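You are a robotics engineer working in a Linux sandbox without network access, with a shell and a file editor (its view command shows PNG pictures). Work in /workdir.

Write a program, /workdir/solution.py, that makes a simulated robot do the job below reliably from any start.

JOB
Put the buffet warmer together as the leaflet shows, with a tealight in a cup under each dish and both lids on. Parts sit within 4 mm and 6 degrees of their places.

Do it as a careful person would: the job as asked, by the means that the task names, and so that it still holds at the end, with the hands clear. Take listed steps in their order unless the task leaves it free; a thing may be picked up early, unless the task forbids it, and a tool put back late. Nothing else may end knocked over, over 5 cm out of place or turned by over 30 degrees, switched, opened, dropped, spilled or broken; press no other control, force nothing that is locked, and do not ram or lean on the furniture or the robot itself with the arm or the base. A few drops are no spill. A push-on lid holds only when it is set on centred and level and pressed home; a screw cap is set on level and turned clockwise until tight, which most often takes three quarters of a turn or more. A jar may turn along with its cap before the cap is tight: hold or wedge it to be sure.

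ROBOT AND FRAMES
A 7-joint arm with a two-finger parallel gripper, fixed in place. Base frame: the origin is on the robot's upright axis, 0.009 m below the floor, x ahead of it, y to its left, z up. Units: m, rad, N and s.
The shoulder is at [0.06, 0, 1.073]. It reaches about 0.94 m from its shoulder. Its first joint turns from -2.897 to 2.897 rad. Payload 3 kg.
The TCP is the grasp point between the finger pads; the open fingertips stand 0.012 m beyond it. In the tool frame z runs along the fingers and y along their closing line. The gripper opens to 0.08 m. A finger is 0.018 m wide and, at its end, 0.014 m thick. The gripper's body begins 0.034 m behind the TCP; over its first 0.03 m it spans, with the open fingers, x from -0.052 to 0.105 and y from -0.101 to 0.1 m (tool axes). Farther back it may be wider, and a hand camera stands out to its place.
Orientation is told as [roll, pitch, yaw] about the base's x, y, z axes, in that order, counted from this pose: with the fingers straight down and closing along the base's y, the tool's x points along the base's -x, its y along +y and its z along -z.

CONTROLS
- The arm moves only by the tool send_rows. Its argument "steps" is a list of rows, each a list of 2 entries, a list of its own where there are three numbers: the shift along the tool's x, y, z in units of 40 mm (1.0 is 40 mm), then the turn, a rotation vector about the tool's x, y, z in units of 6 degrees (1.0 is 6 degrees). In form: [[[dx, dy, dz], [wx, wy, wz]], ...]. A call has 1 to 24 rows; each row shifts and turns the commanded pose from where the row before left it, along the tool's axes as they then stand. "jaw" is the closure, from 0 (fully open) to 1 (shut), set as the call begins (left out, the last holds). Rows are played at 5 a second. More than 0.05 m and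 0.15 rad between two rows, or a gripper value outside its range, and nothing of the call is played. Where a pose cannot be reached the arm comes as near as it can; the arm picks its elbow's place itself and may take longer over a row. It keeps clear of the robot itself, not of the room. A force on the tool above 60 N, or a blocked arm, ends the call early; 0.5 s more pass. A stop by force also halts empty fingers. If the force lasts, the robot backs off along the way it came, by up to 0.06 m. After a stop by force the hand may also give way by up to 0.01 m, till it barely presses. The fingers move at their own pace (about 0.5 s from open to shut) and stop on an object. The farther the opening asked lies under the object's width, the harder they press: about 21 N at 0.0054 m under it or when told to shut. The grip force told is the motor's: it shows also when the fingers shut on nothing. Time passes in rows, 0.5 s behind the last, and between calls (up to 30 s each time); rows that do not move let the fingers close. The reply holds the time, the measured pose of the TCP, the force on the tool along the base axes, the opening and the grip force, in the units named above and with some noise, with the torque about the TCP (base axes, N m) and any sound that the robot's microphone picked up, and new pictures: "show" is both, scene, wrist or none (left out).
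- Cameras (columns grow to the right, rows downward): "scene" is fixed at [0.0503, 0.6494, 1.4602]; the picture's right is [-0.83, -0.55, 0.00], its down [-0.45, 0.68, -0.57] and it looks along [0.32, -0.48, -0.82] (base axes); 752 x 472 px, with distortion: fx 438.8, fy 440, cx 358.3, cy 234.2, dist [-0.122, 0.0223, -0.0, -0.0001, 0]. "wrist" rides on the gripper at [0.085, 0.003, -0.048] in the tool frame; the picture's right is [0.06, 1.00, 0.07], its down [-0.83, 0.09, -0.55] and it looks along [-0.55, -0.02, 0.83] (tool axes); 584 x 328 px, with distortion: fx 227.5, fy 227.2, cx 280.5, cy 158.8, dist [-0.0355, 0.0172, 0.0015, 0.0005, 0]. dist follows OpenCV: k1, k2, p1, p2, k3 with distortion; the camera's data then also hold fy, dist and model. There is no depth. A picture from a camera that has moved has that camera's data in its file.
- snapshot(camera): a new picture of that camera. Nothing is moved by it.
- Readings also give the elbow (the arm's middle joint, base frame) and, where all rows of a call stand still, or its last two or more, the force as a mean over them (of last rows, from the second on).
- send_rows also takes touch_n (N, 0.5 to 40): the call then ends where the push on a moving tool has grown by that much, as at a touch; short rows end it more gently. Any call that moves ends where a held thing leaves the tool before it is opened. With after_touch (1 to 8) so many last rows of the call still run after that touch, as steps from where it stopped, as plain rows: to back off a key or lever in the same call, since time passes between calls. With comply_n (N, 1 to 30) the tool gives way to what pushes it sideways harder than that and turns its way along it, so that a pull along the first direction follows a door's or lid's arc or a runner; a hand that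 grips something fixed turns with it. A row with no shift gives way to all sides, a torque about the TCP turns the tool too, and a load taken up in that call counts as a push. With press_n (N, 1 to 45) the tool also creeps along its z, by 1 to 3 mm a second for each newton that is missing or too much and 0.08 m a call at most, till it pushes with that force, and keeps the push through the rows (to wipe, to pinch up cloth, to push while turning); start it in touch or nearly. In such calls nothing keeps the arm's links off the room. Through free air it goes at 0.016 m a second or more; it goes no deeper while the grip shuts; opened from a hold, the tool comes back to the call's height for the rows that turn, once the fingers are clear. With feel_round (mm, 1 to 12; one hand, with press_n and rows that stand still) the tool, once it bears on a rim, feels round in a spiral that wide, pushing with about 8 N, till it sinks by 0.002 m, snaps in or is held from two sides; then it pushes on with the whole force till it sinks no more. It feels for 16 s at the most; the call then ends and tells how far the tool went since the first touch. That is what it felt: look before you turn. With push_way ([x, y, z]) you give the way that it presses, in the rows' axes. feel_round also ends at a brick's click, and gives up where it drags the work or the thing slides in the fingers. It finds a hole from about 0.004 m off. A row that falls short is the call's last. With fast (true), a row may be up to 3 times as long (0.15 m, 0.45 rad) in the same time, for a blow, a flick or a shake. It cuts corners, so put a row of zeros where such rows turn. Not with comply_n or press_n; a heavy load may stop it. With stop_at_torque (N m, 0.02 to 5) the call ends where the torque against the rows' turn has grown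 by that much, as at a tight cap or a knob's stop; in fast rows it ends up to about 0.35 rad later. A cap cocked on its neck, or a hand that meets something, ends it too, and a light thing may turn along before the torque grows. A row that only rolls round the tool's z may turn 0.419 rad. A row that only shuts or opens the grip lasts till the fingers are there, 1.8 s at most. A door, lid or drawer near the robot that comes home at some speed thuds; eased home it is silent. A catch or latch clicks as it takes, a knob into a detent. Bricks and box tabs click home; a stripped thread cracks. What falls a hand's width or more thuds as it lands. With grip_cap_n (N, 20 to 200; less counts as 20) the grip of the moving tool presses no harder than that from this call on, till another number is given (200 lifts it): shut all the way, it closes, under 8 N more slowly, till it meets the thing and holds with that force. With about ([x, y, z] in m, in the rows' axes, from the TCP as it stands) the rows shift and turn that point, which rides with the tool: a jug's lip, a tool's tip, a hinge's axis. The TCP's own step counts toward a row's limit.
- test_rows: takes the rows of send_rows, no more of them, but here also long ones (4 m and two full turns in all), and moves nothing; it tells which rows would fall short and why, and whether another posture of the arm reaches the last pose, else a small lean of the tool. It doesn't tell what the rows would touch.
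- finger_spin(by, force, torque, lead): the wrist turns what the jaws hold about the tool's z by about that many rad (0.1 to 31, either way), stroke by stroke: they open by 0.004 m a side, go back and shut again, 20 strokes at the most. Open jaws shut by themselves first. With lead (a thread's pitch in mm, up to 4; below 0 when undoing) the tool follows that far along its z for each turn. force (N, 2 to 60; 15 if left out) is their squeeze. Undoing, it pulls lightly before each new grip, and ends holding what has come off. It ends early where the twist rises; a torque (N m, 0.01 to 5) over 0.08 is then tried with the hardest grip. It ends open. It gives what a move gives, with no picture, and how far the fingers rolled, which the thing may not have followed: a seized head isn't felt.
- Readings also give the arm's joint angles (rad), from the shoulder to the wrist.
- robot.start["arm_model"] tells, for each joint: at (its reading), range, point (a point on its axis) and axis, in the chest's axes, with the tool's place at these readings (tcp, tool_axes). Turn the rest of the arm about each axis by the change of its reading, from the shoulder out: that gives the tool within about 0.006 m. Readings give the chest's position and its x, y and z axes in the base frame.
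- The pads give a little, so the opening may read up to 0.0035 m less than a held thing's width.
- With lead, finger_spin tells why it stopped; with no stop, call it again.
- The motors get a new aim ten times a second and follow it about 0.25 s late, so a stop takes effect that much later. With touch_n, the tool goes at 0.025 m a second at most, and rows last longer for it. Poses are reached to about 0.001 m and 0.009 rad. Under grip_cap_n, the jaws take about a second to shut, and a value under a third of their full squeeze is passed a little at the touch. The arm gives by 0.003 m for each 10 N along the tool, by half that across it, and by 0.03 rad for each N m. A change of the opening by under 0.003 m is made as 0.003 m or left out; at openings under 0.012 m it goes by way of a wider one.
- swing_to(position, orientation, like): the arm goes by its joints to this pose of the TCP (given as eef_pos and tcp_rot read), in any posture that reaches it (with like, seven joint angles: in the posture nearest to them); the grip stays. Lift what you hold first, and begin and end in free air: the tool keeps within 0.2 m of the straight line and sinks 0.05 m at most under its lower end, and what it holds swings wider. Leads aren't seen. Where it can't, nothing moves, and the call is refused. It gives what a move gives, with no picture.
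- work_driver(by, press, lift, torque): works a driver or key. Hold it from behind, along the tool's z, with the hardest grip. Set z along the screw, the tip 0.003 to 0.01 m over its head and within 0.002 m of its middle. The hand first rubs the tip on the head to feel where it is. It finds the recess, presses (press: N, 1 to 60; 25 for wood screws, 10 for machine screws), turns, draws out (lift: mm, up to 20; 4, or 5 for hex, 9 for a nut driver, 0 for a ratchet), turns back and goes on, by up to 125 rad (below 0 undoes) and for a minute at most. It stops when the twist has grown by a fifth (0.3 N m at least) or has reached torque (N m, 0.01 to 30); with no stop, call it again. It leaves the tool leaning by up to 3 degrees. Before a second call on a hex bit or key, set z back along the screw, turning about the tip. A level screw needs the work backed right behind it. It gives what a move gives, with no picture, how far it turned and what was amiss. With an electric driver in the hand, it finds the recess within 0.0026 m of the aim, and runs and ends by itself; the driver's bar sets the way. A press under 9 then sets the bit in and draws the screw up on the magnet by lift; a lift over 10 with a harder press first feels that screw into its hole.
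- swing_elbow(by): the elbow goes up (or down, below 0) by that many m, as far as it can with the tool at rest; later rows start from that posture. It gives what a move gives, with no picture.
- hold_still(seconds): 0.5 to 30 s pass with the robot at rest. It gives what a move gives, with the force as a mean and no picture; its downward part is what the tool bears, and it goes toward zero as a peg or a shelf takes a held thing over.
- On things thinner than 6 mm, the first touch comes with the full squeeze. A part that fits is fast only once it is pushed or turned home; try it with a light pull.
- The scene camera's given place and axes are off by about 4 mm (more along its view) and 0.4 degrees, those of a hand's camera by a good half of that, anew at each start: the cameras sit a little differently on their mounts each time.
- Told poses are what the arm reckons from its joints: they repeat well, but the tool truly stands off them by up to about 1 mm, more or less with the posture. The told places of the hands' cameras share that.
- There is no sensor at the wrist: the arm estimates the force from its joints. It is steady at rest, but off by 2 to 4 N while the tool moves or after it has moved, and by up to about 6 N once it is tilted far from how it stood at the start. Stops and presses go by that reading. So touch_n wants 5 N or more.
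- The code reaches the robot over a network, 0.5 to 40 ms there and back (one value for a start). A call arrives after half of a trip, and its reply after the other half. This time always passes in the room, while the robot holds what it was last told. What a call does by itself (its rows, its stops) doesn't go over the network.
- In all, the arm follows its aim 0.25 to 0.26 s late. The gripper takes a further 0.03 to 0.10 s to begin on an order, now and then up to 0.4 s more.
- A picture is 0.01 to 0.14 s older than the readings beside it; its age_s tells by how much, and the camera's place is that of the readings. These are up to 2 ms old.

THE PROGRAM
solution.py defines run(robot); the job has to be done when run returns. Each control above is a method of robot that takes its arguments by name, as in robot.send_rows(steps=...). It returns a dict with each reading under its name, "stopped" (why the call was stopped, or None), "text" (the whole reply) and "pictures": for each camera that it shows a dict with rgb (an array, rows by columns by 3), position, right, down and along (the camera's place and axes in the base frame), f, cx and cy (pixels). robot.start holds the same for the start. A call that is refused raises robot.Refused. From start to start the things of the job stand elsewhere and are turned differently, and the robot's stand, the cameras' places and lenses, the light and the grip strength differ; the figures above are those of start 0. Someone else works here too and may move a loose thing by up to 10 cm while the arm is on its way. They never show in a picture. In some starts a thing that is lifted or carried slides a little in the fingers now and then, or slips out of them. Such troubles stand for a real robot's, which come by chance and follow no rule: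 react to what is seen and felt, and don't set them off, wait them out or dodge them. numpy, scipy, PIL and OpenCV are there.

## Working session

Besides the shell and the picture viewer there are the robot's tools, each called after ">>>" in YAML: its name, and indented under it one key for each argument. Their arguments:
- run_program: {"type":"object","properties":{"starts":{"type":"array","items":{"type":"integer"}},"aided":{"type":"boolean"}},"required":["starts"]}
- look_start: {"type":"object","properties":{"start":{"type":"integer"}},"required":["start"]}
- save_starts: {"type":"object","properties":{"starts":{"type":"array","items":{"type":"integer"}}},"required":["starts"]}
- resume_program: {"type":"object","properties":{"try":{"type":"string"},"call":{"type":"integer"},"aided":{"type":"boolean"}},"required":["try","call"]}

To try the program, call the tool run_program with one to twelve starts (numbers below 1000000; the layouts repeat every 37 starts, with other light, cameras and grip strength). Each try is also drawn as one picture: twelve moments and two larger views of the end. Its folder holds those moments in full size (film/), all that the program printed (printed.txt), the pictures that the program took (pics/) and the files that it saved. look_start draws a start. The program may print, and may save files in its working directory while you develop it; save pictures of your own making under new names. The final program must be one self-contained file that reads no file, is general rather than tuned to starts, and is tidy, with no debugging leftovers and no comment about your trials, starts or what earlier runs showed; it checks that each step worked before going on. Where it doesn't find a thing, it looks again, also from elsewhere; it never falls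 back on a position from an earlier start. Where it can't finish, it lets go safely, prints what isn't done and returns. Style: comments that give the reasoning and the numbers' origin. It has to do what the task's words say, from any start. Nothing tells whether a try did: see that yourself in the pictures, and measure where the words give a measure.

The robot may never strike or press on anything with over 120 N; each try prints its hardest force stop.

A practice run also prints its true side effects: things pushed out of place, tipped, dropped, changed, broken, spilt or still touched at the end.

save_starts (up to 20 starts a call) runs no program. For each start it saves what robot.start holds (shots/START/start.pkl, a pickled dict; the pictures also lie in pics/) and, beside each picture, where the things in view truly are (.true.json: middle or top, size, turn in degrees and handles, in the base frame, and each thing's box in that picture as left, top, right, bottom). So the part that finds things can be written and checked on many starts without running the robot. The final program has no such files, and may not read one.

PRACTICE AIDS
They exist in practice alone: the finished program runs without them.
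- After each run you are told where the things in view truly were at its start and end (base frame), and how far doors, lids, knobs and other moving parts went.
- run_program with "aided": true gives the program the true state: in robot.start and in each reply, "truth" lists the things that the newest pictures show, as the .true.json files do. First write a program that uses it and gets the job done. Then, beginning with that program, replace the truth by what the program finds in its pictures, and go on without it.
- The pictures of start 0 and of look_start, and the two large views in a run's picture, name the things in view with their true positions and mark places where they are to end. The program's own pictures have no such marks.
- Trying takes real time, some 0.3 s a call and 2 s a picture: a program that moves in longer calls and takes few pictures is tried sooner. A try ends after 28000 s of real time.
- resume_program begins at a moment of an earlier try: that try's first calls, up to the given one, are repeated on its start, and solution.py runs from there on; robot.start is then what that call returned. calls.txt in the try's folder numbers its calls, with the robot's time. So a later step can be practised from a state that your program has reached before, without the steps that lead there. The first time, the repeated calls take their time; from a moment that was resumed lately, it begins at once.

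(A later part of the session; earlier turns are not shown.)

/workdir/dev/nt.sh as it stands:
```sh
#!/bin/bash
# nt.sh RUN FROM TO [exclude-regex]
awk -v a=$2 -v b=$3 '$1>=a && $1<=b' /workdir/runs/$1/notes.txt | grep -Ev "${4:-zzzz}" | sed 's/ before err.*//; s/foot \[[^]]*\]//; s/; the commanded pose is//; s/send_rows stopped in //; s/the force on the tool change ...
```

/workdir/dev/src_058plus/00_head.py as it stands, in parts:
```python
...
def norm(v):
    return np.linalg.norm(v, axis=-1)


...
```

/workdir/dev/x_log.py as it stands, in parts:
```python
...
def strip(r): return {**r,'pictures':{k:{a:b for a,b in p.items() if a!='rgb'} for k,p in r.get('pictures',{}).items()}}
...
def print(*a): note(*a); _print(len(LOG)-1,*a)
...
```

>>> run_program:
  starts: [3026,3003,3018]
  aided: true

```text
start 3026: the program ran to its end; ended at 901 s after 526 calls; force stops 0; side effects: none; picture: runs/065_start3026/film.png
truly, at the start (base frame, m): warmer base middle [0.419, 0.556, 0.744], turned -56.0 degrees; top frame middle [0.272, 0.454, 0.745], turned -49.0 degrees; side panel middle [0.581, 0.373, 0.79], turned -67.0 degrees; burner cup middle [0.447, 0.294, 0.746], turned -136.0 degrees; tealight middle [0.518, 0.35, 0.75], turned 134.0 degrees; small steel dish middle [0.125, 0.833, 0.763], turned 6.0 degrees; small steel lid middle [0.013, 0.728, 0.755], turned 74.0 degrees; side panel middle [0.61, 0.398, 0.79], turned 119.0 degrees; burner cup middle [0.633, 0.225, 0.739], turned 135.0 degrees; tealight middle [0.516, 0.254, 0.75], turned -55.0 degrees; small steel dish middle [0.09, 0.605, 0.763], turned 39.0 degrees; small steel lid middle [0.214, 0.73, 0.755], turned 118.0 degrees; slotted board middle [0.549, 0.326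, 0.743], turned -40.0 degrees; buffet warmer leaflet middle [0.551, 0.743, 0.864], turned -43.0 degrees
truly, at the end (base frame, m): warmer base middle [0.417, 0.557, 0.744], turned -56.0 degrees; top frame middle [0.417, 0.557, 0.846], turned -56.0 degrees; side panel middle [0.483, 0.462, 0.791], turned -146.0 degrees; burner cup middle [0.388, 0.6, 0.747], turned -126.0 degrees; small steel dish middle [0.387, 0.601, 0.814], turned -55.0 degrees; small steel lid middle [0.387, 0.601, 0.848], turned 125.0 degrees; side panel middle [0.352, 0.652, 0.791], turned 34.0 degrees; burner cup middle [0.448, 0.513, 0.747], turned -162.0 degrees; small steel dish middle [0.447, 0.511, 0.814], turned -56.0 degrees; small steel lid middle [0.447, 0.512, 0.848], turned 124.0 degrees; serving board middle [0.121, 0.725, 0.735], turned -47.0 degrees; buffet warmer leaflet middle [0.551, 0.743, 0.864], turned -43.0 degrees
66 Setback: the cup has been moved.
523 The buffet warmer is complete.
526 c 2,0,z17 0,1,z17|t 1,1,z25 3,-1,z25|p 1,2,z64 -0,-1,z64|f 0,0,z122|d 0,-0,z88 1,-1,z88|l 0,-0,z124 0,-0,z124

start 3003: the program ran to its end; ended at 775 s after 447 calls; force stops 0; side effects: none; picture: runs/065_start3003/film.png
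truly, at the start (base frame, m): warmer base middle [0.49, 0.44, 0.755], turned -41.0 degrees; top frame middle [0.346, 0.361, 0.757], turned -40.0 degrees; side panel middle [0.614, 0.217, 0.801], turned 114.0 degrees; burner cup middle [0.492, 0.199, 0.757], turned 36.0 degrees; tealight middle [0.547, 0.185, 0.761], turned -113.0 degrees; small steel dish middle [0.275, 0.825, 0.772], turned 139.0 degrees; small steel lid middle [0.083, 0.649, 0.765], turned 87.0 degrees; side panel middle [0.674, 0.243, 0.801], turned 124.0 degrees; burner cup middle [0.649, 0.1, 0.75], turned 47.0 degrees; tealight middle [0.718, 0.139, 0.754], turned 166.0 degrees; small steel dish middle [0.317, 0.661, 0.774], turned 68.0 degrees; small steel lid middle [0.173, 0.539, 0.765], turned 125.0 degrees; slotted board middle [0.589, 0.2, 0.754], turned -56.0 degrees
truly, at the end (base frame, m): warmer base middle [0.491, 0.439, 0.755], turned -42.0 degrees; top frame middle [0.49, 0.438, 0.858], turned -41.0 degrees; side panel middle [0.577, 0.362, 0.802], turned -132.0 degrees; small steel dish middle [0.45, 0.474, 0.825], turned 140.0 degrees; small steel lid middle [0.531, 0.404, 0.859], turned -41.0 degrees; side panel middle [0.404, 0.515, 0.802], turned -132.0 degrees; small steel dish middle [0.531, 0.404, 0.825], turned -41.0 degrees; small steel lid middle [0.451, 0.474, 0.859], turned 140.0 degrees; slotted board middle [0.589, 0.202, 0.754], turned -57.0 degrees; buffet warmer leaflet middle [0.713, 0.642, 0.875], turned -53.0 degrees
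444 The buffet warmer is complete.
447 c 0,1,z17 -1,-1,z17|t -1,-1,z25 -1,1,z25|p 0,0,z64 -0,-2,z64|f -0,-1,z123|d -0,-1,z88 -1,1,z88|l -1,1,z124 1,-1,z124

start 3018: the program ran to its end; ended at 1038 s after 612 calls; force stops 0; side effects: none; picture: runs/065_start3018/film.png
truly, at the start (base frame, m): warmer base middle [0.77, 0.137, 0.753], turned -85.0 degrees; top frame middle [0.575, 0.135, 0.754], turned -89.0 degrees; side panel middle [0.735, -0.111, 0.802], turned 91.0 degrees; burner cup middle [0.676, -0.323, 0.747], turned 27.0 degrees; tealight middle [0.651, -0.073, 0.759], turned 116.0 degrees; small steel dish middle [0.595, 0.553, 0.773], turned -169.0 degrees; small steel lid middle [0.793, 0.491, 0.764], turned -79.0 degrees; side panel middle [0.781, -0.12, 0.802], turned 96.0 degrees; burner cup middle [0.797, -0.239, 0.747], turned 9.0 degrees; tealight middle [0.684, -0.227, 0.759], turned 11.0 degrees; small steel dish middle [0.724, 0.363, 0.773], turned 82.0 degrees; small steel lid middle [0.557, 0.416, 0.764], turned -78.0 degrees
truly, at the end (base frame, m): warmer base middle [0.77, 0.137, 0.753], turned -85.0 degrees; top frame middle [0.769, 0.136, 0.861], turned -85.0 degrees; side panel middle [0.759, 0.258, 0.803], turned -175.0 degrees; burner cup middle [0.774, 0.079, 0.756], turned 46.0 degrees; tealight middle [0.764, 0.193, 0.764], turned 118.0 degrees; small steel dish middle [0.775, 0.081, 0.827], turned 96.0 degrees; small steel lid middle [0.776, 0.082, 0.863], turned -84.0 degrees; side panel middle [0.78, 0.016, 0.803], turned -175.0 degrees; burner cup middle [0.765, 0.194, 0.756], turned -49.0 degrees; tealight middle [0.775, 0.079, 0.764], turned 4.0 degrees; small steel dish middle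 [0.762, 0.194, 0.827], turned 96.0 degrees; small steel lid middle [0.764, 0.194, 0.863], turned -84.0 degrees; serving board middle [0.658, 0.462, 0.744], turned -103.0 degrees; buffet warmer leaflet middle [0.963, 0.076, 0.872], turned -86.0 degrees
392 Setback: the frame does not go into its seat.
495 Setback: the part slipped out of the fingers.
609 The buffet warmer is complete.
612 c 1,-1,z17 -0,-0,z17|t 1,-1,z25 1,-0,z25|p 1,-0,z64 -1,-1,z64|f 1,-1,z122|d -1,0,z88 -0,-3,z88|l -2,1,z124 -0,-1,z124
```

```bash
cd /workdir/dev; ./nt.sh 065_start3018 285 500 | cut -c1-150 | grep -v "^...    stopped" | head -90
```

```text
287   held 0.0028 22.9 [ 0.716  1.026 -0.545  1.196  0.483  1.061  0.061]
301 track panel 2 0.82 [0.3,-0.2,-1.8] err [0.5,-0.2,0.3] tilt 2.5/2
306 track panel 2 0.76 [0.2,-0.4,0.3] err [0.3,-0.9,0.1] tilt 1.9/2
306 PICK panel cost 0.10 [0.0,0.0,80.9] lean [0. 0. 0.] q [ 0.01  0.83  0.    1.46  0.04  0.85 -0.1 ] ('base',0)
310 track panel 1 0.67 [0.2,0.0,-0.0] err [0.5,-0.9,0.1] tilt 1.9/2
313   held 0.0032 22.6 [ 0.445  0.937 -0.576  1.424  0.609  0.956 -0.391]
324 track panel 2 0.62 [-1.1,-0.2,-0.0] err [-0.2,0.2,2.5] tilt 0.1/0
324 track panel 2 0.77 [-0.0,-0.0,-2.3] err [-0.3,0.2,0.3] tilt 0.1/0
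329 track frame 2 0.96 [-0.0,-0.0,0.0] err [-0.2,0.2,0.7] tilt 0.0/0
329 PICK frame cost 0.02 [135.8,0.0,18.0] lean [0. 0. 0.] q [ 0.49  0.63  0.    2.07 -0.    0.44  0.47] ('base',0)
333 track frame 1 0.85 [0.1,0.2,-0.0] err [-0.1,0.4,0.7] tilt 0.0/0
341   held 0.008 22.5 [ 0.913  0.691 -0.393  2.047  0.532  0.497  0.108]
343   in hand frame [-0.3,0.3,0.3] [-0.1 -0.1  0. ]  0.008 err [0.6,-0.5,0.1] tilt 0.2/0
346   in hand frame [0.9,-0.0,-0.8] [-0.5 -0.1 -0. ]  0.008 err [0.1,-0.0,-0.0] tilt 0.4/0
346 track base 1 0.95 [-0.5,0.5,-0.0] err [0.1,0.1,0.2] tilt 0.0/0
351    row 6: touch [0.7584,0.2719,0.8766] [0.6,-2.1,-0.2] 0.008
352   down False [-0.2,-0.3,11.8] [0.4,-1.2,-2.5]
352   down False [-0.2,-0.3,11.8] [0.4,-1.2,-2.5]
355   in hand frame [-0.1,0.1,-0.2] [ 0.1 -0.  -0. ]  0.008 err [-0.3,-0.2,0.8] tilt 0.1/0
355 track base 1 0.97 [0.3,-0.4,0.0] err [0.4,-0.3,0.2] tilt 0.1/0
357    row 6: touch [0.7589,0.2718,0.8765] [0.9,-0.7,0.2] 0.008
358   down False [-0.1,0.0,12.0] [0.7,-0.3,-2.1]
358   down False [-0.1,0.0,12.0] [0.7,-0.3,-2.1]
361   in hand frame [0.0,0.1,-0.2] [-0. -0. -0.]  0.008 err [-0.6,0.2,1.0] tilt 0.1/0
361 track base 1 0.94 [-0.2,0.1,0.0] err [0.2,-0.3,0.2] tilt 0.1/0
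365    row 5: touch [0.7574,0.2708,0.8765] [0.9,-0.7,-1.3] 0.008
366   down False [-0.8,-0.6,12.1] [1.6,-0.8,-2.9]
366   down False [-0.8,-0.6,12.1] [1.6,-0.8,-2.9]
369   in hand frame [0.1,-0.1,0.5] [ 0.  -0.1  0. ]  0.008 err [-0.4,-0.0,0.7] tilt 0.1/0
369 track base 1 0.95 [-0.1,0.4,0.0] err [0.1,0.2,0.2] tilt 0.1/0
372    row 5: touch [0.7613,0.2724,0.8765] [1.3,-1.0,0.8] 0.008
373   down False [2.0,0.2,12.0] [1.3,-1.0,-1.1]
373   down False [2.0,0.2,12.0] [1.3,-1.0,-1.1]
376   in hand frame [-0.1,0.1,-0.0] [-0.  0. -0.]  0.008 err [-0.2,-0.2,0.7] tilt 0.2/0
376 track base 1 0.97 [0.1,-0.1,0.0] err [0.1,0.1,0.2] tilt 0.1/0
383    row 5: touch [0.7597,0.2735,0.8767] [0.3,-1.2,0.6] 0.008
384   down False [-0.5,1.1,11.7] [0.6,-1.5,-1.7]
384   down False [-0.5,1.1,11.7] [0.6,-1.5,-1.7]
387   in hand frame [-0.0,-0.2,-0.1] [ 0.1 -0.  -0. ]  0.008 err [-0.3,0.2,0.3] tilt 0.2/0
387 track base 1 0.97 [-0.0,-0.1,0.0] err [0.1,0.0,0.2] tilt 0.1/0
390    row 7: touch [0.7583,0.2707,0.8766] [0.5,-1.6,-1.0] 0.008
391   down False [-0.3,-1.6,11.5] [0.4,-1.3,-2.9]
391   down False [-0.3,-1.6,11.5] [0.4,-1.3,-2.9]
392 Setback: the frame does not go into its seat.
395   in hand frame [-1.1,-0.0,0.6] [0.1 0.1 0. ]  0.008 err [0.8,-0.2,0.1] tilt 0.1/0
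402   down True [0.5,1.0,0.3] [0.3,-1.0,-1.1]
406 STOCK
414 stock: missing [] [] 1s
419 track frame 2 0.98 [-0.0,-0.0,0.0] err [0.2,-0.4,0.5] tilt 0.0/0
419 PICK frame cost 0.03 [-135.8,0.0,18.0] lean [0. 0. 0.] q [-0.    0.53  0.    2.3   0.    0.32 -0.02] ('base',0)
423 track frame 1 0.80 [0.1,0.1,0.0] err [0.3,-0.3,0.5] tilt 0.0/0
426   held 0.008 22.6 [ 0.759  0.698 -0.663  2.225  0.923  0.517 -0.656]
428   in hand frame [-0.3,0.2,-0.1] [ 0.4  0.  -0. ]  0.008 err [0.8,0.2,-0.1] tilt 0.7/1
432   in hand frame [-0.3,0.0,-0.4] [-0.   0.2 -0. ]  0.008 err [0.3,0.3,0.6] tilt 0.2/0
432 track base 1 0.94 [-0.0,0.2,-0.0] err [0.1,-0.2,0.3] tilt 0.1/0
435   down True [0.6,0.1,0.4] [1.9,-1.2,-0.5]
436   in hand frame [0.4,-0.0,0.3] [-0. -0. -0.]  0.008 err [0.2,-0.3,0.6] tilt 0.1/0
436 track base 1 0.94 [0.0,-0.2,-0.0] err [0.1,-0.4,0.3] tilt 0.1/0
436   down True [0.1,0.2,0.2] [2.1,-1.2,-0.5]
446 track frame 2 0.92 [0.0,0.0,-0.0] err [-0.2,-0.8,0.5] tilt 0.1/0
446   seat frame [-0.3,0.3,0.1] tilt 0.1 yaw -0.3
452 track dish 2 0.95 [0.0,-0.0,0.0] err [0.6,0.1,-0.2] tilt 0.1/0
452 PICK dish cost 1.15 [-47.9,-22.0,56.1] lean [ 0. 25.  0.] q [ 0.9   1.08  0.    1.03 -0.33  1.33 -0.73] ('frame',0)
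456 track dish 1 0.94 [-0.3,0.2,0.0] err [0.3,0.3,-0.1] tilt 0.1/0
459   held 0.0133 22.9 [ 1.194  1.155 -0.522  1.037  0.15   1.307 -0.922]
461   in hand dish [-1.9,-0.3,1.2] [-3.6  1.6 -1.9]  0.0129 err [0.4,0.9,-1.0] tilt 6.2/7
465   in hand dish [0.3,0.1,0.1] [-0.2 -0.  -0. ]  0.0129 err [1.2,-0.4,-0.9] tilt 4.3/5
465 track frame 1 0.90 [0.1,0.3,0.0] err [-0.2,-0.4,0.4] tilt 0.0/0
468   down True [0.5,0.7,0.1] [0.9,-0.3,-2.1]
477 track dish 2 0.94 [0.0,-0.0,-0.0] err [0.3,-0.7,0.6] tilt 0.1/0
477   seat dish [1.3,-0.8,0.3] tilt 0.1 yaw 0.2
483 track dish 2 0.97 [-0.0,0.0,0.0] err [0.5,0.1,0.1] tilt 0.2/0
483 PICK dish cost 1.53 [22.0,56.4,56.1] lean [  0. -25.   0.] q [ 0.55  0.82  0.    1.62  0.71  0.52 -1.47] ('frame',0)
487 track dish 1 0.75 [-0.4,0.6,-0.0] err [0.1,0.7,0.0] tilt 0.2/0
492   held 0.0129 23.3 [ 0.768  0.846 -0.267  1.595  0.977  0.62  -1.59 ]
494   in hand dish [1.4,0.2,0.2] [-6.4 -1.9  2.9]  0.0129 err [-0.3,0.6,-0.4] tilt 8.7/9
495    row 4: the held thing left the tool  [0.6719,0.3932,0.917] [0.9,-0.5,-0.5] 0.0
495 Setback: the part slipped out of the fingers.
497 STOCK
```

```bash
cd /workdir/dev; cat build.sh; ./build.sh; python3 lint.py; awk 'length>120' ../solution.py | head; wc ../solution.py; grep -n "open(\|imwrite\|pickle\|truth\|aided" ../solution.py | head -20
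```

```text
#!/bin/bash
# usage: build.sh [extra files]
cd /workdir/dev; cat src/*.py "$@" > ../solution.py; python3 -m py_compile ../solution.py && wc -l ../solution.py
2205 ../solution.py
undefined {'why'}
unused ['run', '_', '__matmul__', '__init__']
unused attrs set()
blank runs [] trailing 0
[]
  2205  14938 113479 ../solution.py
```

>>> run_program:
  starts: [4001,4005,4009,4013,4017,4021,4025,4028,4032,4036]

```text
start 4001: the program ran to its end; ended at 773 s after 430 calls; force stops 0; side effects: none; picture: runs/066_start4001/film.png
truly, at the start (base frame, m): warmer base middle [0.521, 0.58, 0.758], turned -46.0 degrees; top frame middle [0.378, 0.45, 0.759], turned -44.0 degrees; side panel middle [0.676, 0.352, 0.804], turned -22.0 degrees; burner cup middle [0.521, 0.319, 0.76], turned -116.0 degrees; tealight middle [0.761, 0.269, 0.756], turned 79.0 degrees; small steel dish middle [0.239, 0.646, 0.776], turned 112.0 degrees; small steel lid middle [0.247, 0.843, 0.768], turned -74.0 degrees; side panel middle [0.712, 0.382, 0.804], turned 129.0 degrees; burner cup middle [0.597, 0.252, 0.76], turned 116.0 degrees; tealight middle [0.659, 0.255, 0.764], turned 32.0 degrees; small steel dish middle [0.353, 0.723, 0.776], turned -149.0 degrees; small steel lid middle [0.129, 0.756, 0.768], turned -60.0 degrees; slotted board middle [0.639, 0.322, 0.756], turned -51.0 degrees
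truly, at the end (base frame, m): warmer base middle [0.521, 0.58, 0.758], turned -46.0 degrees; top frame middle [0.522, 0.58, 0.86], turned -46.0 degrees; side panel middle [0.602, 0.498, 0.805], turned 44.0 degrees; burner cup middle [0.559, 0.541, 0.761], turned -96.0 degrees; small steel dish middle [0.484, 0.617, 0.828], turned 134.0 degrees; small steel lid middle [0.56, 0.542, 0.861], turned -46.0 degrees; side panel middle [0.441, 0.663, 0.805], turned -136.0 degrees; burner cup middle [0.484, 0.62, 0.761], turned 158.0 degrees; small steel dish middle [0.559, 0.542, 0.828], turned 134.0 degrees; small steel lid middle [0.484, 0.617, 0.861], turned -46.0 degrees; serving board middle [0.242, 0.752, 0.749], turned -51.0 degrees; buffet warmer leaflet middle [0.74, 0.62, 0.878], turned -49.0 degrees
Setback: the dish has been moved.
The buffet warmer is complete.

start 4005: the program ran to its end; ended at 928 s after 510 calls; force stops 0; side effects: none; picture: runs/066_start4005/film.png
truly, at the start (base frame, m): warmer base middle [0.567, 0.477, 0.75], turned -49.0 degrees; top frame middle [0.435, 0.37, 0.752], turned 124.0 degrees; side panel middle [0.724, 0.281, 0.798], turned 133.0 degrees; burner cup middle [0.577, 0.235, 0.752], turned 41.0 degrees; tealight middle [0.682, 0.085, 0.749], turned 30.0 degrees; small steel dish middle [0.236, 0.55, 0.769], turned 71.0 degrees; small steel lid middle [0.145, 0.682, 0.761], turned -171.0 degrees; side panel middle [0.748, 0.314, 0.798], turned 133.0 degrees; burner cup middle [0.661, 0.16, 0.752], turned 144.0 degrees; tealight middle [0.634, 0.267, 0.756], turned 79.0 degrees; small steel dish middle [0.364, 0.65, 0.769], turned -21.0 degrees; small steel lid middle [0.267, 0.769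, 0.761], turned 103.0 degrees
truly, at the end (base frame, m): warmer base middle [0.567, 0.477, 0.75], turned -50.0 degrees; top frame middle [0.568, 0.476, 0.855], turned 130.0 degrees; side panel middle [0.644, 0.387, 0.798], turned -140.0 degrees; burner cup middle [0.532, 0.519, 0.753], turned 20.0 degrees; small steel dish middle [0.532, 0.517, 0.822], turned -50.0 degrees; small steel lid middle [0.603, 0.434, 0.857], turned 130.0 degrees; side panel middle [0.491, 0.567, 0.798], turned -140.0 degrees; burner cup middle [0.603, 0.435, 0.753], turned -148.0 degrees; small steel dish middle [0.602, 0.435, 0.822], turned -50.0 degrees; small steel lid middle [0.532, 0.518, 0.857], turned 130.0 degrees; serving board middle [0.274, 0.66, 0.741], turned -57.0 degrees; slotted board middle [0.677, 0.248, 0.749], turned -47.0 degrees
Setback: the cup has been moved.
Setback: the part slipped out of the fingers.
Setback: the part slipped out of the fingers.
The buffet warmer is complete.

start 4009: the program ran to its end; ended at 995 s after 577 calls; force stops 0; side effects: none; picture: runs/066_start4009/film.png
truly, at the start (base frame, m): warmer base middle [0.551, 0.543, 0.754], turned -44.0 degrees; top frame middle [0.427, 0.441, 0.755], turned -47.0 degrees; side panel middle [0.691, 0.3, 0.8], turned -93.0 degrees; burner cup middle [0.552, 0.263, 0.756], turned 122.0 degrees; tealight middle [0.604, 0.207, 0.76], turned 16.0 degrees; small steel dish middle [0.29, 0.811, 0.772], turned 131.0 degrees; small steel lid middle [0.185, 0.719, 0.764], turned -139.0 degrees; side panel middle [0.746, 0.323, 0.8], turned 122.0 degrees; burner cup middle [0.686, 0.139, 0.748], turned -96.0 degrees; tealight middle [0.651, 0.293, 0.76], turned -3.0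 degrees; small steel dish middle [0.385, 0.717, 0.772], turned -170.0 degrees; small steel lid middle [0.274, 0.631, 0.764], turned -46.0 degrees; serving board middle [0.29, 0.727, 0.745], turned -52.0 degrees
truly, at the end (base frame, m): warmer base middle [0.551, 0.543, 0.754], turned -44.0 degrees; top frame middle [0.55, 0.543, 0.855], turned -44.0 degrees; side panel middle [0.632, 0.462, 0.801], turned -134.0 degrees; burner cup middle [0.588, 0.506, 0.757], turned 141.0 degrees; tealight middle [0.589, 0.506, 0.764], turned 33.0 degrees; small steel dish middle [0.512, 0.578, 0.824], turned 136.0 degrees; small steel lid middle [0.589, 0.505, 0.857], turned 136.0 degrees; side panel middle [0.469, 0.623, 0.801], turned -134.0 degrees; burner cup middle [0.513, 0.58, 0.757], turned -78.0 degrees; tealight middle [0.514, 0.581, 0.764], turned 9.0 degrees; small steel dish middle [0.589, 0.504, 0.824], turned 136.0 degrees; small steel lid middle [0.513, 0.579, 0.857], turned -44.0 degrees; serving board middle [0.29, 0.727, 0.745], turned -52.0 degrees; buffet warmer leaflet middle [0.769, 0.678, 0.874], turned -57.0 degrees
Setback: the tealight has been moved.
Setback: the frame does not go into its seat.
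The buffet warmer is complete.

start 4013: the program ran to its end; ended at 869 s after 482 calls; force stops 0; side effects: none; picture: runs/066_start4013/film.png
truly, at the start (base frame, m): warmer base middle [0.488, 0.48, 0.756], turned -59.0 degrees; top frame middle [0.338, 0.386, 0.758], turned -53.0 degrees; side panel middle [0.642, 0.249, 0.802], turned -18.0 degrees; burner cup middle [0.502, 0.205, 0.759], turned -26.0 degrees; tealight middle [0.71, 0.162, 0.755], turned -45.0 degrees; small steel dish middle [0.216, 0.832, 0.775], turned -102.0 degrees; small steel lid middle [0.09, 0.657, 0.767], turned -178.0 degrees; side panel middle [0.675, 0.287, 0.802], turned 132.0 degrees; burner cup middle [0.589, 0.143, 0.759], turned 130.0 degrees; tealight middle [0.609, 0.355, 0.759], turned 145.0 degrees; small steel dish middle [0.287, 0.665, 0.775], turned 158.0 degrees; small steel lid middle [0.176, 0.532, 0.767], turned 54.0 degrees
truly, at the end (base frame, m): warmer base middle [0.488, 0.48, 0.756], turned -59.0 degrees; top frame middle [0.487, 0.479, 0.858], turned -59.0 degrees; side panel middle [0.547, 0.383, 0.803], turned 31.0 degrees; burner cup middle [0.516, 0.435, 0.76], turned -24.0 degrees; small steel dish middle [0.459, 0.524, 0.826], turned -59.0 degrees; small steel lid middle [0.515, 0.434, 0.859], turned 122.0 degrees; side panel middle [0.429, 0.578, 0.803], turned -149.0 degrees; burner cup middle [0.46, 0.526, 0.76], turned -110.0 degrees; small steel dish middle [0.514, 0.434, 0.826], turned 121.0 degrees; small steel lid middle [0.459, 0.525, 0.859], turned -58.0 degrees; serving board middle [0.191, 0.664, 0.747], turned -48.0 degrees; buffet warmer leaflet middle [0.665, 0.71, 0.876], turned -56.0 degrees
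Setback: the tealight has been moved.
The buffet warmer is complete.

start 4017: the program ran to its end; ended at 773 s after 429 calls; force stops 0; side effects: none; picture: runs/066_start4017/film.png
truly, at the start (base frame, m): warmer base middle [0.77, 0.137, 0.753], turned -85.0 degrees; top frame middle [0.575, 0.136, 0.754], turned -89.0 degrees; side panel middle [0.735, -0.111, 0.802], turned 91.0 degrees; burner cup middle [0.676, -0.323, 0.747], turned 27.0 degrees; tealight middle [0.651, -0.073, 0.759], turned 116.0 degrees; small steel dish middle [0.595, 0.553, 0.773], turned -169.0 degrees; small steel lid middle [0.793, 0.492, 0.764], turned -79.0 degrees; side panel middle [0.781, -0.12, 0.802], turned 96.0 degrees; burner cup middle [0.797, -0.238, 0.747], turned 9.0 degrees; tealight middle [0.684, -0.227, 0.759], turned 11.0 degrees; small steel dish middle [0.724, 0.364, 0.773], turned 82.0 degrees; small steel lid middle [0.557, 0.416, 0.764], turned -78.0 degrees; slotted board middle [0.707, -0.139, 0.751], turned -77.0 degrees
truly, at the end (base frame, m): warmer base middle [0.77, 0.137, 0.753], turned -85.0 degrees; top frame middle [0.77, 0.139, 0.861], turned -85.0 degrees; side panel middle [0.759, 0.259, 0.803], turned -175.0 degrees; burner cup middle [0.776, 0.081, 0.756], turned 60.0 degrees; tealight middle [0.775, 0.081, 0.764], turned 100.0 degrees; small steel dish middle [0.765, 0.194, 0.827], turned -85.0 degrees; small steel lid middle [0.774, 0.083, 0.863], turned -85.0 degrees; side panel middle [0.781, 0.016, 0.803], turned -175.0 degrees; burner cup middle [0.765, 0.194, 0.756], turned -48.0 degrees; tealight middle [0.765, 0.194, 0.764], turned 31.0 degrees; small steel dish middle [0.775, 0.083, 0.827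], turned 95.0 degrees; small steel lid middle [0.765, 0.194, 0.863], turned -85.0 degrees; serving board middle [0.657, 0.463, 0.744], turned -103.0 degrees; buffet warmer leaflet middle [0.963, 0.077, 0.872], turned -86.0 degrees
The buffet warmer is complete.

start 4021: the program ran to its end; ended at 717 s after 396 calls; force stops 0; side effects: none; picture: runs/066_start4021/film.png
truly, at the start (base frame, m): warmer base middle [0.498, 0.372, 0.745], turned -53.0 degrees; top frame middle [0.373, 0.269, 0.746], turned -47.0 degrees; side panel middle [0.644, 0.121, 0.791], turned 97.0 degrees; burner cup middle [0.536, 0.064, 0.747], turned 134.0 degrees; tealight middle [0.643, -0.019, 0.744], turned -114.0 degrees; small steel dish middle [0.279, 0.733, 0.763], turned 11.0 degrees; small steel lid middle [0.164, 0.574, 0.755], turned 66.0 degrees; side panel middle [0.681, 0.166, 0.791], turned 130.0 degrees; burner cup middle [0.712, 0.033, 0.74], turned -169.0 degrees; tealight middle [0.55, 0.177, 0.748], turned -51.0 degrees; small steel dish middle [0.33, 0.57, 0.763], turned -50.0 degrees; small steel lid middle [0.244, 0.462, 0.755], turned 115.0 degrees; serving board middle [0.262, 0.566, 0.736], turned -49.0 degrees
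truly, at the end (base frame, m): warmer base middle [0.498, 0.372, 0.745], turned -53.0 degrees; top frame middle [0.498, 0.372, 0.846], turned -53.0 degrees; side panel middle [0.429, 0.463, 0.792], turned 37.0 degrees; burner cup middle [0.467, 0.415, 0.748], turned 170.0 degrees; tealight middle [0.53, 0.329, 0.756], turned -44.0 degrees; small steel dish middle [0.529, 0.33, 0.815], turned -53.0 degrees; small steel lid middle [0.529, 0.33, 0.848], turned -53.0 degrees; side panel middle [0.566, 0.281, 0.792], turned -143.0 degrees; burner cup middle [0.53, 0.33, 0.748], turned 112.0 degrees; tealight middle [0.466, 0.414, 0.756], turned 28.0 degrees; small steel dish middle [0.466, 0.414, 0.815], turned 127.0 degrees; small steel lid middle [0.467, 0.415, 0.848], turned 127.0 degrees; serving board middle [0.262, 0.566, 0.736], turned -49.0 degrees
The buffet warmer is complete.

start 4025: the program ran to its end; ended at 711 s after 403 calls; force stops 0; side effects: none; picture: runs/066_start4025/film.png
truly, at the start (base frame, m): warmer base middle [0.418, 0.556, 0.744], turned -56.0 degrees; top frame middle [0.271, 0.454, 0.745], turned -49.0 degrees; side panel middle [0.58, 0.373, 0.79], turned -67.0 degrees; burner cup middle [0.447, 0.294, 0.746], turned -136.0 degrees; tealight middle [0.517, 0.35, 0.75], turned 134.0 degrees; small steel dish middle [0.125, 0.833, 0.763], turned 6.0 degrees; small steel lid middle [0.013, 0.728, 0.755], turned 74.0 degrees; side panel middle [0.61, 0.398, 0.79], turned 119.0 degrees; burner cup middle [0.633, 0.225, 0.739], turned 135.0 degrees; tealight middle [0.516, 0.254, 0.75], turned -55.0 degrees; small steel dish middle [0.09, 0.605, 0.763], turned 39.0 degrees; small steel lid middle [0.213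, 0.73, 0.755], turned 118.0 degrees
truly, at the end (base frame, m): warmer base middle [0.418, 0.556, 0.744], turned -56.0 degrees; top frame middle [0.418, 0.556, 0.846], turned -56.0 degrees; side panel middle [0.483, 0.461, 0.791], turned -146.0 degrees; small steel dish middle [0.388, 0.599, 0.814], turned 124.0 degrees; small steel lid middle [0.447, 0.512, 0.848], turned -56.0 degrees; side panel middle [0.354, 0.652, 0.791], turned 34.0 degrees; small steel dish middle [0.447, 0.512, 0.814], turned -56.0 degrees; small steel lid middle [0.389, 0.6, 0.848], turned 124.0 degrees; serving board middle [0.121, 0.725, 0.735], turned -47.0 degrees; buffet warmer leaflet middle [0.55, 0.743, 0.864], turned -43.0 degrees
The buffet warmer is complete.

start 4028: the program ran to its end; ended at 844 s after 474 calls; force stops 0; side effects: none; picture: runs/066_start4028/film.png
truly, at the start (base frame, m): warmer base middle [0.605, 0.499, 0.759], turned -44.0 degrees; top frame middle [0.459, 0.379, 0.76], turned -47.0 degrees; side panel middle [0.765, 0.298, 0.804], turned 0.0 degrees; burner cup middle [0.756, 0.115, 0.754], turned -135.0 degrees; tealight middle [0.657, 0.226, 0.765], turned 94.0 degrees; small steel dish middle [0.303, 0.542, 0.778], turned 31.0 degrees; small steel lid middle [0.211, 0.668, 0.77], turned -145.0 degrees; side panel middle [0.821, 0.331, 0.804], turned 130.0 degrees; burner cup middle [0.717, 0.199, 0.761], turned 18.0 degrees; tealight middle [0.784, 0.208, 0.765], turned 114.0 degrees; small steel dish middle [0.422, 0.666, 0.778], turned 119.0 degrees; small steel lid middle [0.317, 0.817, 0.77], turned 123.0 degrees; serving board middle [0.311, 0.661, 0.75], turned -43.0 degrees
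truly, at the end (base frame, m): warmer base middle [0.605, 0.499, 0.759], turned -44.0 degrees; top frame middle [0.605, 0.498, 0.859], turned -44.0 degrees; side panel middle [0.523, 0.577, 0.805], turned 46.0 degrees; burner cup middle [0.643, 0.463, 0.762], turned -92.0 degrees; small steel dish middle [0.566, 0.534, 0.828], turned -44.0 degrees; small steel lid middle [0.645, 0.462, 0.861], turned 136.0 degrees; side panel middle [0.687, 0.421, 0.805], turned 46.0 degrees; burner cup middle [0.567, 0.535, 0.762], turned 31.0 degrees; small steel dish middle [0.644, 0.461, 0.828], turned 136.0 degrees; small steel lid middle [0.567, 0.535, 0.861], turned 136.0 degrees; slotted board middle [0.75, 0.271, 0.758], turned -50.0 degrees; buffet warmer leaflet middle [0.815, 0.692, 0.879], turned -33.0 degrees
Setback: the part slipped out of the fingers.
Setback: the part slipped out of the fingers.
The buffet warmer is complete.

start 4032: the program ran to its end; ended at 876 s after 510 calls; force stops 0; side effects: none; picture: runs/066_start4032/film.png
truly, at the start (base frame, m): warmer base middle [0.799, 0.148, 0.762], turned -78.0 degrees; top frame middle [0.616, 0.15, 0.763], turned -83.0 degrees; side panel middle [0.774, -0.146, 0.808], turned 101.0 degrees; burner cup middle [0.761, -0.274, 0.757], turned 42.0 degrees; tealight middle [0.718, -0.058, 0.765], turned -6.0 degrees; small steel dish middle [0.588, 0.521, 0.781], turned -150.0 degrees; small steel lid middle [0.763, 0.52, 0.773], turned -116.0 degrees; side panel middle [0.807, -0.141, 0.808], turned 95.0 degrees; burner cup middle [0.606, -0.094, 0.764], turned 153.0 degrees; tealight middle [0.701, -0.185, 0.768], turned 158.0 degrees; small steel dish middle [0.578, 0.369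, 0.781], turned 88.0 degrees; small steel lid middle [0.73, 0.393, 0.773], turned 98.0 degrees; serving board middle [0.665, 0.442, 0.753], turned -96.0 degrees
truly, at the end (base frame, m): warmer base middle [0.798, 0.152, 0.762], turned -78.0 degrees; top frame middle [0.799, 0.152, 0.865], turned -78.0 degrees; side panel middle [0.775, 0.265, 0.809], turned -168.0 degrees; burner cup middle [0.787, 0.203, 0.765], turned 123.0 degrees; tealight middle [0.809, 0.1, 0.773], turned 85.0 degrees; small steel dish middle [0.809, 0.099, 0.832], turned 101.0 degrees; small steel lid middle [0.809, 0.099, 0.866], turned -79.0 degrees; side panel middle [0.823, 0.039, 0.809], turned -168.0 degrees; burner cup middle [0.81, 0.099, 0.765], turned 163.0 degrees; tealight middle [0.787, 0.203, 0.773], turned 169.0 degrees; small steel dish middle [0.787, 0.205, 0.832], turned 102.0 degrees; small steel lid middle [0.787, 0.204, 0.866], turned 101.0 degrees; slotted board middle [0.713, -0.15, 0.761], turned -85.0 degrees; buffet warmer leaflet middle [1.062, 0.146, 0.882], turned -67.0 degrees
The buffet warmer is complete.

start 4036: the program ran to its end; ended at 729 s after 412 calls; force stops 0; side effects: none; picture: runs/066_start4036/film.png
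truly, at the start (base frame, m): warmer base middle [0.526, 0.47, 0.754], turned -67.0 degrees; top frame middle [0.399, 0.34, 0.756], turned -57.0 degrees; side panel middle [0.678, 0.23, 0.803], turned 152.0 degrees; burner cup middle [0.516, 0.196, 0.757], turned -142.0 degrees; tealight middle [0.575, 0.224, 0.761], turned 144.0 degrees; small steel dish middle [0.234, 0.768, 0.774], turned 52.0 degrees; small steel lid middle [0.125, 0.667, 0.766], turned -169.0 degrees; side panel middle [0.706, 0.269, 0.803], turned 129.0 degrees; burner cup middle [0.641, 0.059, 0.749], turned -51.0 degrees; tealight middle [0.765, 0.16, 0.753], turned -16.0 degrees; small steel dish middle [0.35, 0.685, 0.774], turned 140.0 degrees; small steel lid middle [0.236, 0.583, 0.766], turned 144.0 degrees; serving board middle [0.236, 0.676, 0.745], turned -42.0 degrees
truly, at the end (base frame, m): warmer base middle [0.526, 0.47, 0.754], turned -67.0 degrees; top frame middle [0.526, 0.47, 0.863], turned -67.0 degrees; side panel middle [0.573, 0.358, 0.804], turned -157.0 degrees; small steel dish middle [0.547, 0.418, 0.829], turned -67.0 degrees; small steel lid middle [0.503, 0.522, 0.864], turned 113.0 degrees; side panel middle [0.479, 0.582, 0.804], turned -157.0 degrees; small steel dish middle [0.503, 0.521, 0.829], turned 113.0 degrees; small steel lid middle [0.548, 0.418, 0.864], turned 113.0 degrees; serving board middle [0.236, 0.676, 0.745], turned -42.0 degrees; buffet warmer leaflet middle [0.8, 0.58, 0.874], turned -56.0 degrees
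The buffet warmer is complete.
```

```bash
cd /workdir/dev; ls ../runs/066_start4001 | head -20; cat > chk66.py <<'E'
import re, numpy as np
T = {
4001:"warmer base middle [0.521, 0.58, 0.758], turned -46.0 degrees; top frame middle [0.522, 0.58, 0.86], turned -46.0 degrees; side panel middle [0.602, 0.498, 0.805], turned 44.0 degrees; burner cup middle [0.559, 0.541, 0.761], turned -96.0 degrees; small steel dish middle [0.484, 0.617, 0.828], turned 134.0 degrees; small steel lid middle [0.56, 0.542, 0.861], turned -46.0 degrees; side panel middle [0.441, 0.663, 0.805], turned -136.0 degrees; burner cup middle [0.484, 0.62, 0.761], turned 158.0 degrees; small steel dish middle [0.559, 0.542, 0.828], turned 134.0 degrees; small steel lid middle [0.484, 0.617, 0.861], turned -46.0 degrees",
4005:"warmer base middle [0.567, 0.477, 0.75], turned -50.0 degrees; top frame middle [0.568, 0.476, 0.855], turned 130.0 degrees; side panel middle [0.644, 0.387, 0.798], turned -140.0 degrees; burner cup middle [0.532, 0.519, 0.753], turned 20.0 degrees; small steel dish middle [0.532, 0.517, 0.822], turned -50.0 degrees; small steel lid middle [0.603, 0.434, 0.857], turned 130.0 degrees; side panel middle [0.491, 0.567, 0.798], turned -140.0 degrees; burner cup middle [0.603, 0.435, 0.753], turned -148.0 degrees; small steel dish middle [0.602, 0.435, 0.822], turned -50.0 degrees; small steel lid middle [0.532, 0.518, 0.857], turned 130.0 degrees",
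4009:"warmer base middle [0.551, 0.543, 0.754], turned -44.0 degrees; top frame middle [0.55, 0.543, 0.855], turned -44.0 degrees; side panel middle [0.632, 0.462, 0.801], turned -134.0 degrees; burner cup middle [0.588, 0.506, 0.757], turned 141.0 degrees; tealight middle [0.589, 0.506, 0.764], turned 33.0 degrees; small steel dish middle [0.512, 0.578, 0.824], turned 136.0 degrees; small steel lid middle [0.589, 0.505, 0.857], turned 136.0 degrees; side panel middle [0.469, 0.623, 0.801], turned -134.0 degrees; burner cup middle [0.513, 0.58, 0.757], turned -78.0 degrees; tealight middle [0.514, 0.581, 0.764], turned 9.0 degrees; small steel dish middle [0.589, 0.504, 0.824], turned 136.0 degrees; small steel lid middle [0.513, 0.579, 0.857], turned -44.0 degrees",
4013:"warmer base middle [0.488, 0.48, 0.756], turned -59.0 degrees; top frame middle [0.487, 0.479, 0.858], turned -59.0 degrees; side panel middle [0.547, 0.383, 0.803], turned 31.0 degrees; burner cup middle [0.516, 0.435, 0.76], turned -24.0 degrees; small steel dish middle [0.459, 0.524, 0.826], turned -59.0 degrees; small steel lid middle [0.515, 0.434, 0.859], turned 122.0 degrees; side panel middle [0.429, 0.578, 0.803], turned -149.0 degrees; burner cup middle [0.46, 0.526, 0.76], turned -110.0 degrees; small steel dish middle [0.514, 0.434, 0.826], turned 121.0 degrees; small steel lid middle [0.459, 0.525, 0.859], turned -58.0 degrees",
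4017:"warmer base middle [0.77, 0.137, 0.753], turned -85.0 degrees; top frame middle [0.77, 0.139, 0.861], turned -85.0 degrees; side panel middle [0.759, 0.259, 0.803], turned -175.0 degrees; burner cup middle [0.776, 0.081, 0.756], turned 60.0 degrees; tealight middle [0.775, 0.081, 0.764], turned 100.0 degrees; small steel dish middle [0.765, 0.194, 0.827], turned -85.0 degrees; small steel lid middle [0.774, 0.083, 0.863], turned -85.0 degrees; side panel middle [0.781, 0.016, 0.803], turned -175.0 degrees; burner cup middle [0.765, 0.194, 0.756], turned -48.0 degrees; tealight middle [0.765, 0.194, 0.764], turned 31.0 degrees; small steel dish middle [0.775, 0.083, 0.827], turned 95.0 degrees; small steel lid middle [0.765, 0.194, 0.863], turned -85.0 degrees",
4021:"warmer base middle [0.498, 0.372, 0.745], turned -53.0 degrees; top frame middle [0.498, 0.372, 0.846], turned -53.0 degrees; side panel middle [0.429, 0.463, 0.792], turned 37.0 degrees; burner cup middle [0.467, 0.415, 0.748], turned 170.0 degrees; tealight middle [0.53, 0.329, 0.756], turned -44.0 degrees; small steel dish middle [0.529, 0.33, 0.815], turned -53.0 degrees; small steel lid middle [0.529, 0.33, 0.848], turned -53.0 degrees; side panel middle [0.566, 0.281, 0.792], turned -143.0 degrees; burner cup middle [0.53, 0.33, 0.748], turned 112.0 degrees; tealight middle [0.466, 0.414, 0.756], turned 28.0 degrees; small steel dish middle [0.466, 0.414, 0.815], turned 127.0 degrees; small steel lid middle [0.467, 0.415, 0.848], turned 127.0 degrees",
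4025:"warmer base middle [0.418, 0.556, 0.744], turned -56.0 degrees; top frame middle [0.418, 0.556, 0.846], turned -56.0 degrees; side panel middle [0.483, 0.461, 0.791], turned -146.0 degrees; small steel dish middle [0.388, 0.599, 0.814], turned 124.0 degrees; small steel lid middle [0.447, 0.512, 0.848], turned -56.0 degrees; side panel middle [0.354, 0.652, 0.791], turned 34.0 degrees; small steel dish middle [0.447, 0.512, 0.814], turned -56.0 degrees; small steel lid middle [0.389, 0.6, 0.848], turned 124.0 degrees",
4028:"warmer base middle [0.605, 0.499, 0.759], turned -44.0 degrees; top frame middle [0.605, 0.498, 0.859], turned -44.0 degrees; side panel middle [0.523, 0.577, 0.805], turned 46.0 degrees; burner cup middle [0.643, 0.463, 0.762], turned -92.0 degrees; small steel dish middle [0.566, 0.534, 0.828], turned -44.0 degrees; small steel lid middle [0.645, 0.462, 0.861], turned 136.0 degrees; side panel middle [0.687, 0.421, 0.805], turned 46.0 degrees; burner cup middle [0.567, 0.535, 0.762], turned 31.0 degrees; small steel dish middle [0.644, 0.461, 0.828], turned 136.0 degrees; small steel lid middle [0.567, 0.535, 0.861], turned 136.0 degrees",
4032:"warmer base middle [0.798, 0.152, 0.762], turned -78.0 degrees; top frame middle [0.799, 0.152, 0.865], turned -78.0 degrees; side panel middle [0.775, 0.265, 0.809], turned -168.0 degrees; burner cup middle [0.787, 0.203, 0.765], turned 123.0 degrees; tealight middle [0.809, 0.1, 0.773], turned 85.0 degrees; small steel dish middle [0.809, 0.099, 0.832], turned 101.0 degrees; small steel lid middle [0.809, 0.099, 0.866], turned -79.0 degrees; side panel middle [0.823, 0.039, 0.809], turned -168.0 degrees; burner cup middle [0.81, 0.099, 0.765], turned 163.0 degrees; tealight middle [0.787, 0.203, 0.773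], turned 169.0 degrees; small steel dish middle [0.787, 0.205, 0.832], turned 102.0 degrees; small steel lid middle [0.787, 0.204, 0.866], turned 101.0 degrees",
4036:"warmer base middle [0.526, 0.47, 0.754], turned -67.0 degrees; top frame middle [0.526, 0.47, 0.863], turned -67.0 degrees; side panel middle [0.573, 0.358, 0.804], turned -157.0 degrees; small steel dish middle [0.547, 0.418, 0.829], turned -67.0 degrees; small steel lid middle [0.503, 0.522, 0.864], turned 113.0 degrees; side panel middle [0.479, 0.582, 0.804], turned -157.0 degrees; small steel dish middle [0.503, 0.521, 0.829], turned 113.0 degrees; small steel lid middle [0.548, 0.418, 0.864], turned 113.0 degrees",
}
def check(T):
  for s,t in T.items():
    it=[(m[0].strip(),np.array(eval(m[1])),float(m[2])) for m in re.findall(r"([a-z ]+) middle (\[.*?\]), turned (-?[\d.]+)",t)]
    b=it[0]; P=[p for n,p,a in it if n=='side panel']
    ax=(P[0]-P[1])[:2]; L=np.linalg.norm(ax); ax/=L; sc=L/.244
    out=[]
    for n,p,a in it[1:]:
        d=(p-b[1]); x=d[:2]@ax; y=np.cross(np.r_[ax,0],d)[2]
        tx={'top frame':0,'side panel':.122*sc}.get(n,.057*sc)*np.sign(x)
        da=(a-b[2]+(90 if n=='side panel' else 0)+90)%180-90
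        out.append(f"{n.split()[-1]} {1000*np.hypot(x-tx,y):.1f}mm z{1000*d[2]/sc:.0f}"+("" if n in('burner cup','tealight') else f" {da:+.0f}d"))
    print(s,f"scale {sc:.3f}","; ".join(out))
if __name__=='__main__': check(T)
E
python3 chk66.py
```

```text
calls.txt
film
film.png
pics
printed.txt
solution.py
4001 scale 0.945 frame 1.0mm z108 +0d; panel 0.7mm z50 +0d; cup 0.6mm z3; dish 1.7mm z74 +0d; lid 1.5mm z109 +0d; panel 0.7mm z50 +0d; cup 1.6mm z3; dish 0.7mm z74 +0d; lid 1.7mm z109 +0d
4005 scale 0.968 frame 1.4mm z108 +0d; panel 0.5mm z50 +0d; cup 0.7mm z3; dish 2.2mm z74 +0d; lid 1.0mm z111 +0d; panel 0.5mm z50 +0d; cup 0.3mm z3; dish 0.7mm z74 +0d; lid 1.3mm z111 +0d
4009 scale 0.939 frame 1.0mm z108 +0d; panel 0.7mm z50 +0d; cup 1.2mm z3; tealight 0.6mm z11; dish 2.8mm z75 +0d; lid 0.4mm z110 +0d; panel 0.7mm z50 +0d; cup 0.6mm z3; tealight 1.1mm z11; dish 1.4mm z75 +0d; lid 1.6mm z110 +0d
4013 scale 0.934 frame 1.4mm z109 +0d; panel 0.5mm z50 +0d; cup 0.7mm z4; dish 2.1mm z75 +0d; lid 0.7mm z110 +1d; panel 0.5mm z50 +0d; cup 0.6mm z4; dish 1.6mm z75 +0d; lid 1.5mm z110 +1d
4017 scale 1.000 frame 2.0mm z108 +0d; panel 0.5mm z50 +0d; cup 1.2mm z3; tealight 0.8mm z11; dish 0.3mm z74 +0d; lid 3.0mm z110 +0d; panel 0.5mm z50 +0d; cup 0.3mm z3; tealight 0.3mm z11; dish 2.8mm z74 +0d; lid 0.3mm z110 +0d
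4021 scale 0.934 frame 0.0mm z108 +0d; panel 0.5mm z50 +0d; cup 1.1mm z3; tealight 0.5mm z12; dish 1.1mm z75 +0d; lid 1.1mm z110 +0d; panel 0.5mm z50 +0d; cup 0.5mm z3; tealight 0.5mm z12; dish 0.5mm z75 +0d; lid 1.1mm z110 +0d
4025 scale 0.945 frame 0.0mm z108 +0d; panel 0.7mm z50 +0d; dish 1.6mm z74 +0d; lid 1.3mm z110 +0d; panel 0.7mm z50 +0d; dish 1.3mm z74 +0d; lid 1.3mm z110 +0d
4028 scale 0.928 frame 1.0mm z108 +0d; panel 0.0mm z50 +0d; cup 0.5mm z3; dish 1.6mm z74 +0d; lid 1.8mm z110 +0d; panel 0.0mm z50 +0d; cup 0.5mm z3; dish 1.7mm z74 +0d; lid 0.5mm z110 +0d
4032 scale 0.947 frame 1.0mm z109 +0d; panel 1.0mm z50 +0d; cup 1.8mm z3; tealight 0.8mm z12; dish 0.3mm z74 -1d; lid 0.3mm z110 -1d; panel 1.0mm z50 +0d; cup 0.8mm z3; tealight 1.8mm z12; dish 0.3mm z74 +0d; lid 0.8mm z110 -1d
4036 scale 0.996 frame 0.0mm z109 +0d; panel 0.0mm z50 +0d; dish 1.0mm z75 +0d; lid 1.1mm z110 +0d; panel 0.0mm z50 +0d; dish 1.7mm z75 +0d; lid 0.3mm z110 +0d
```

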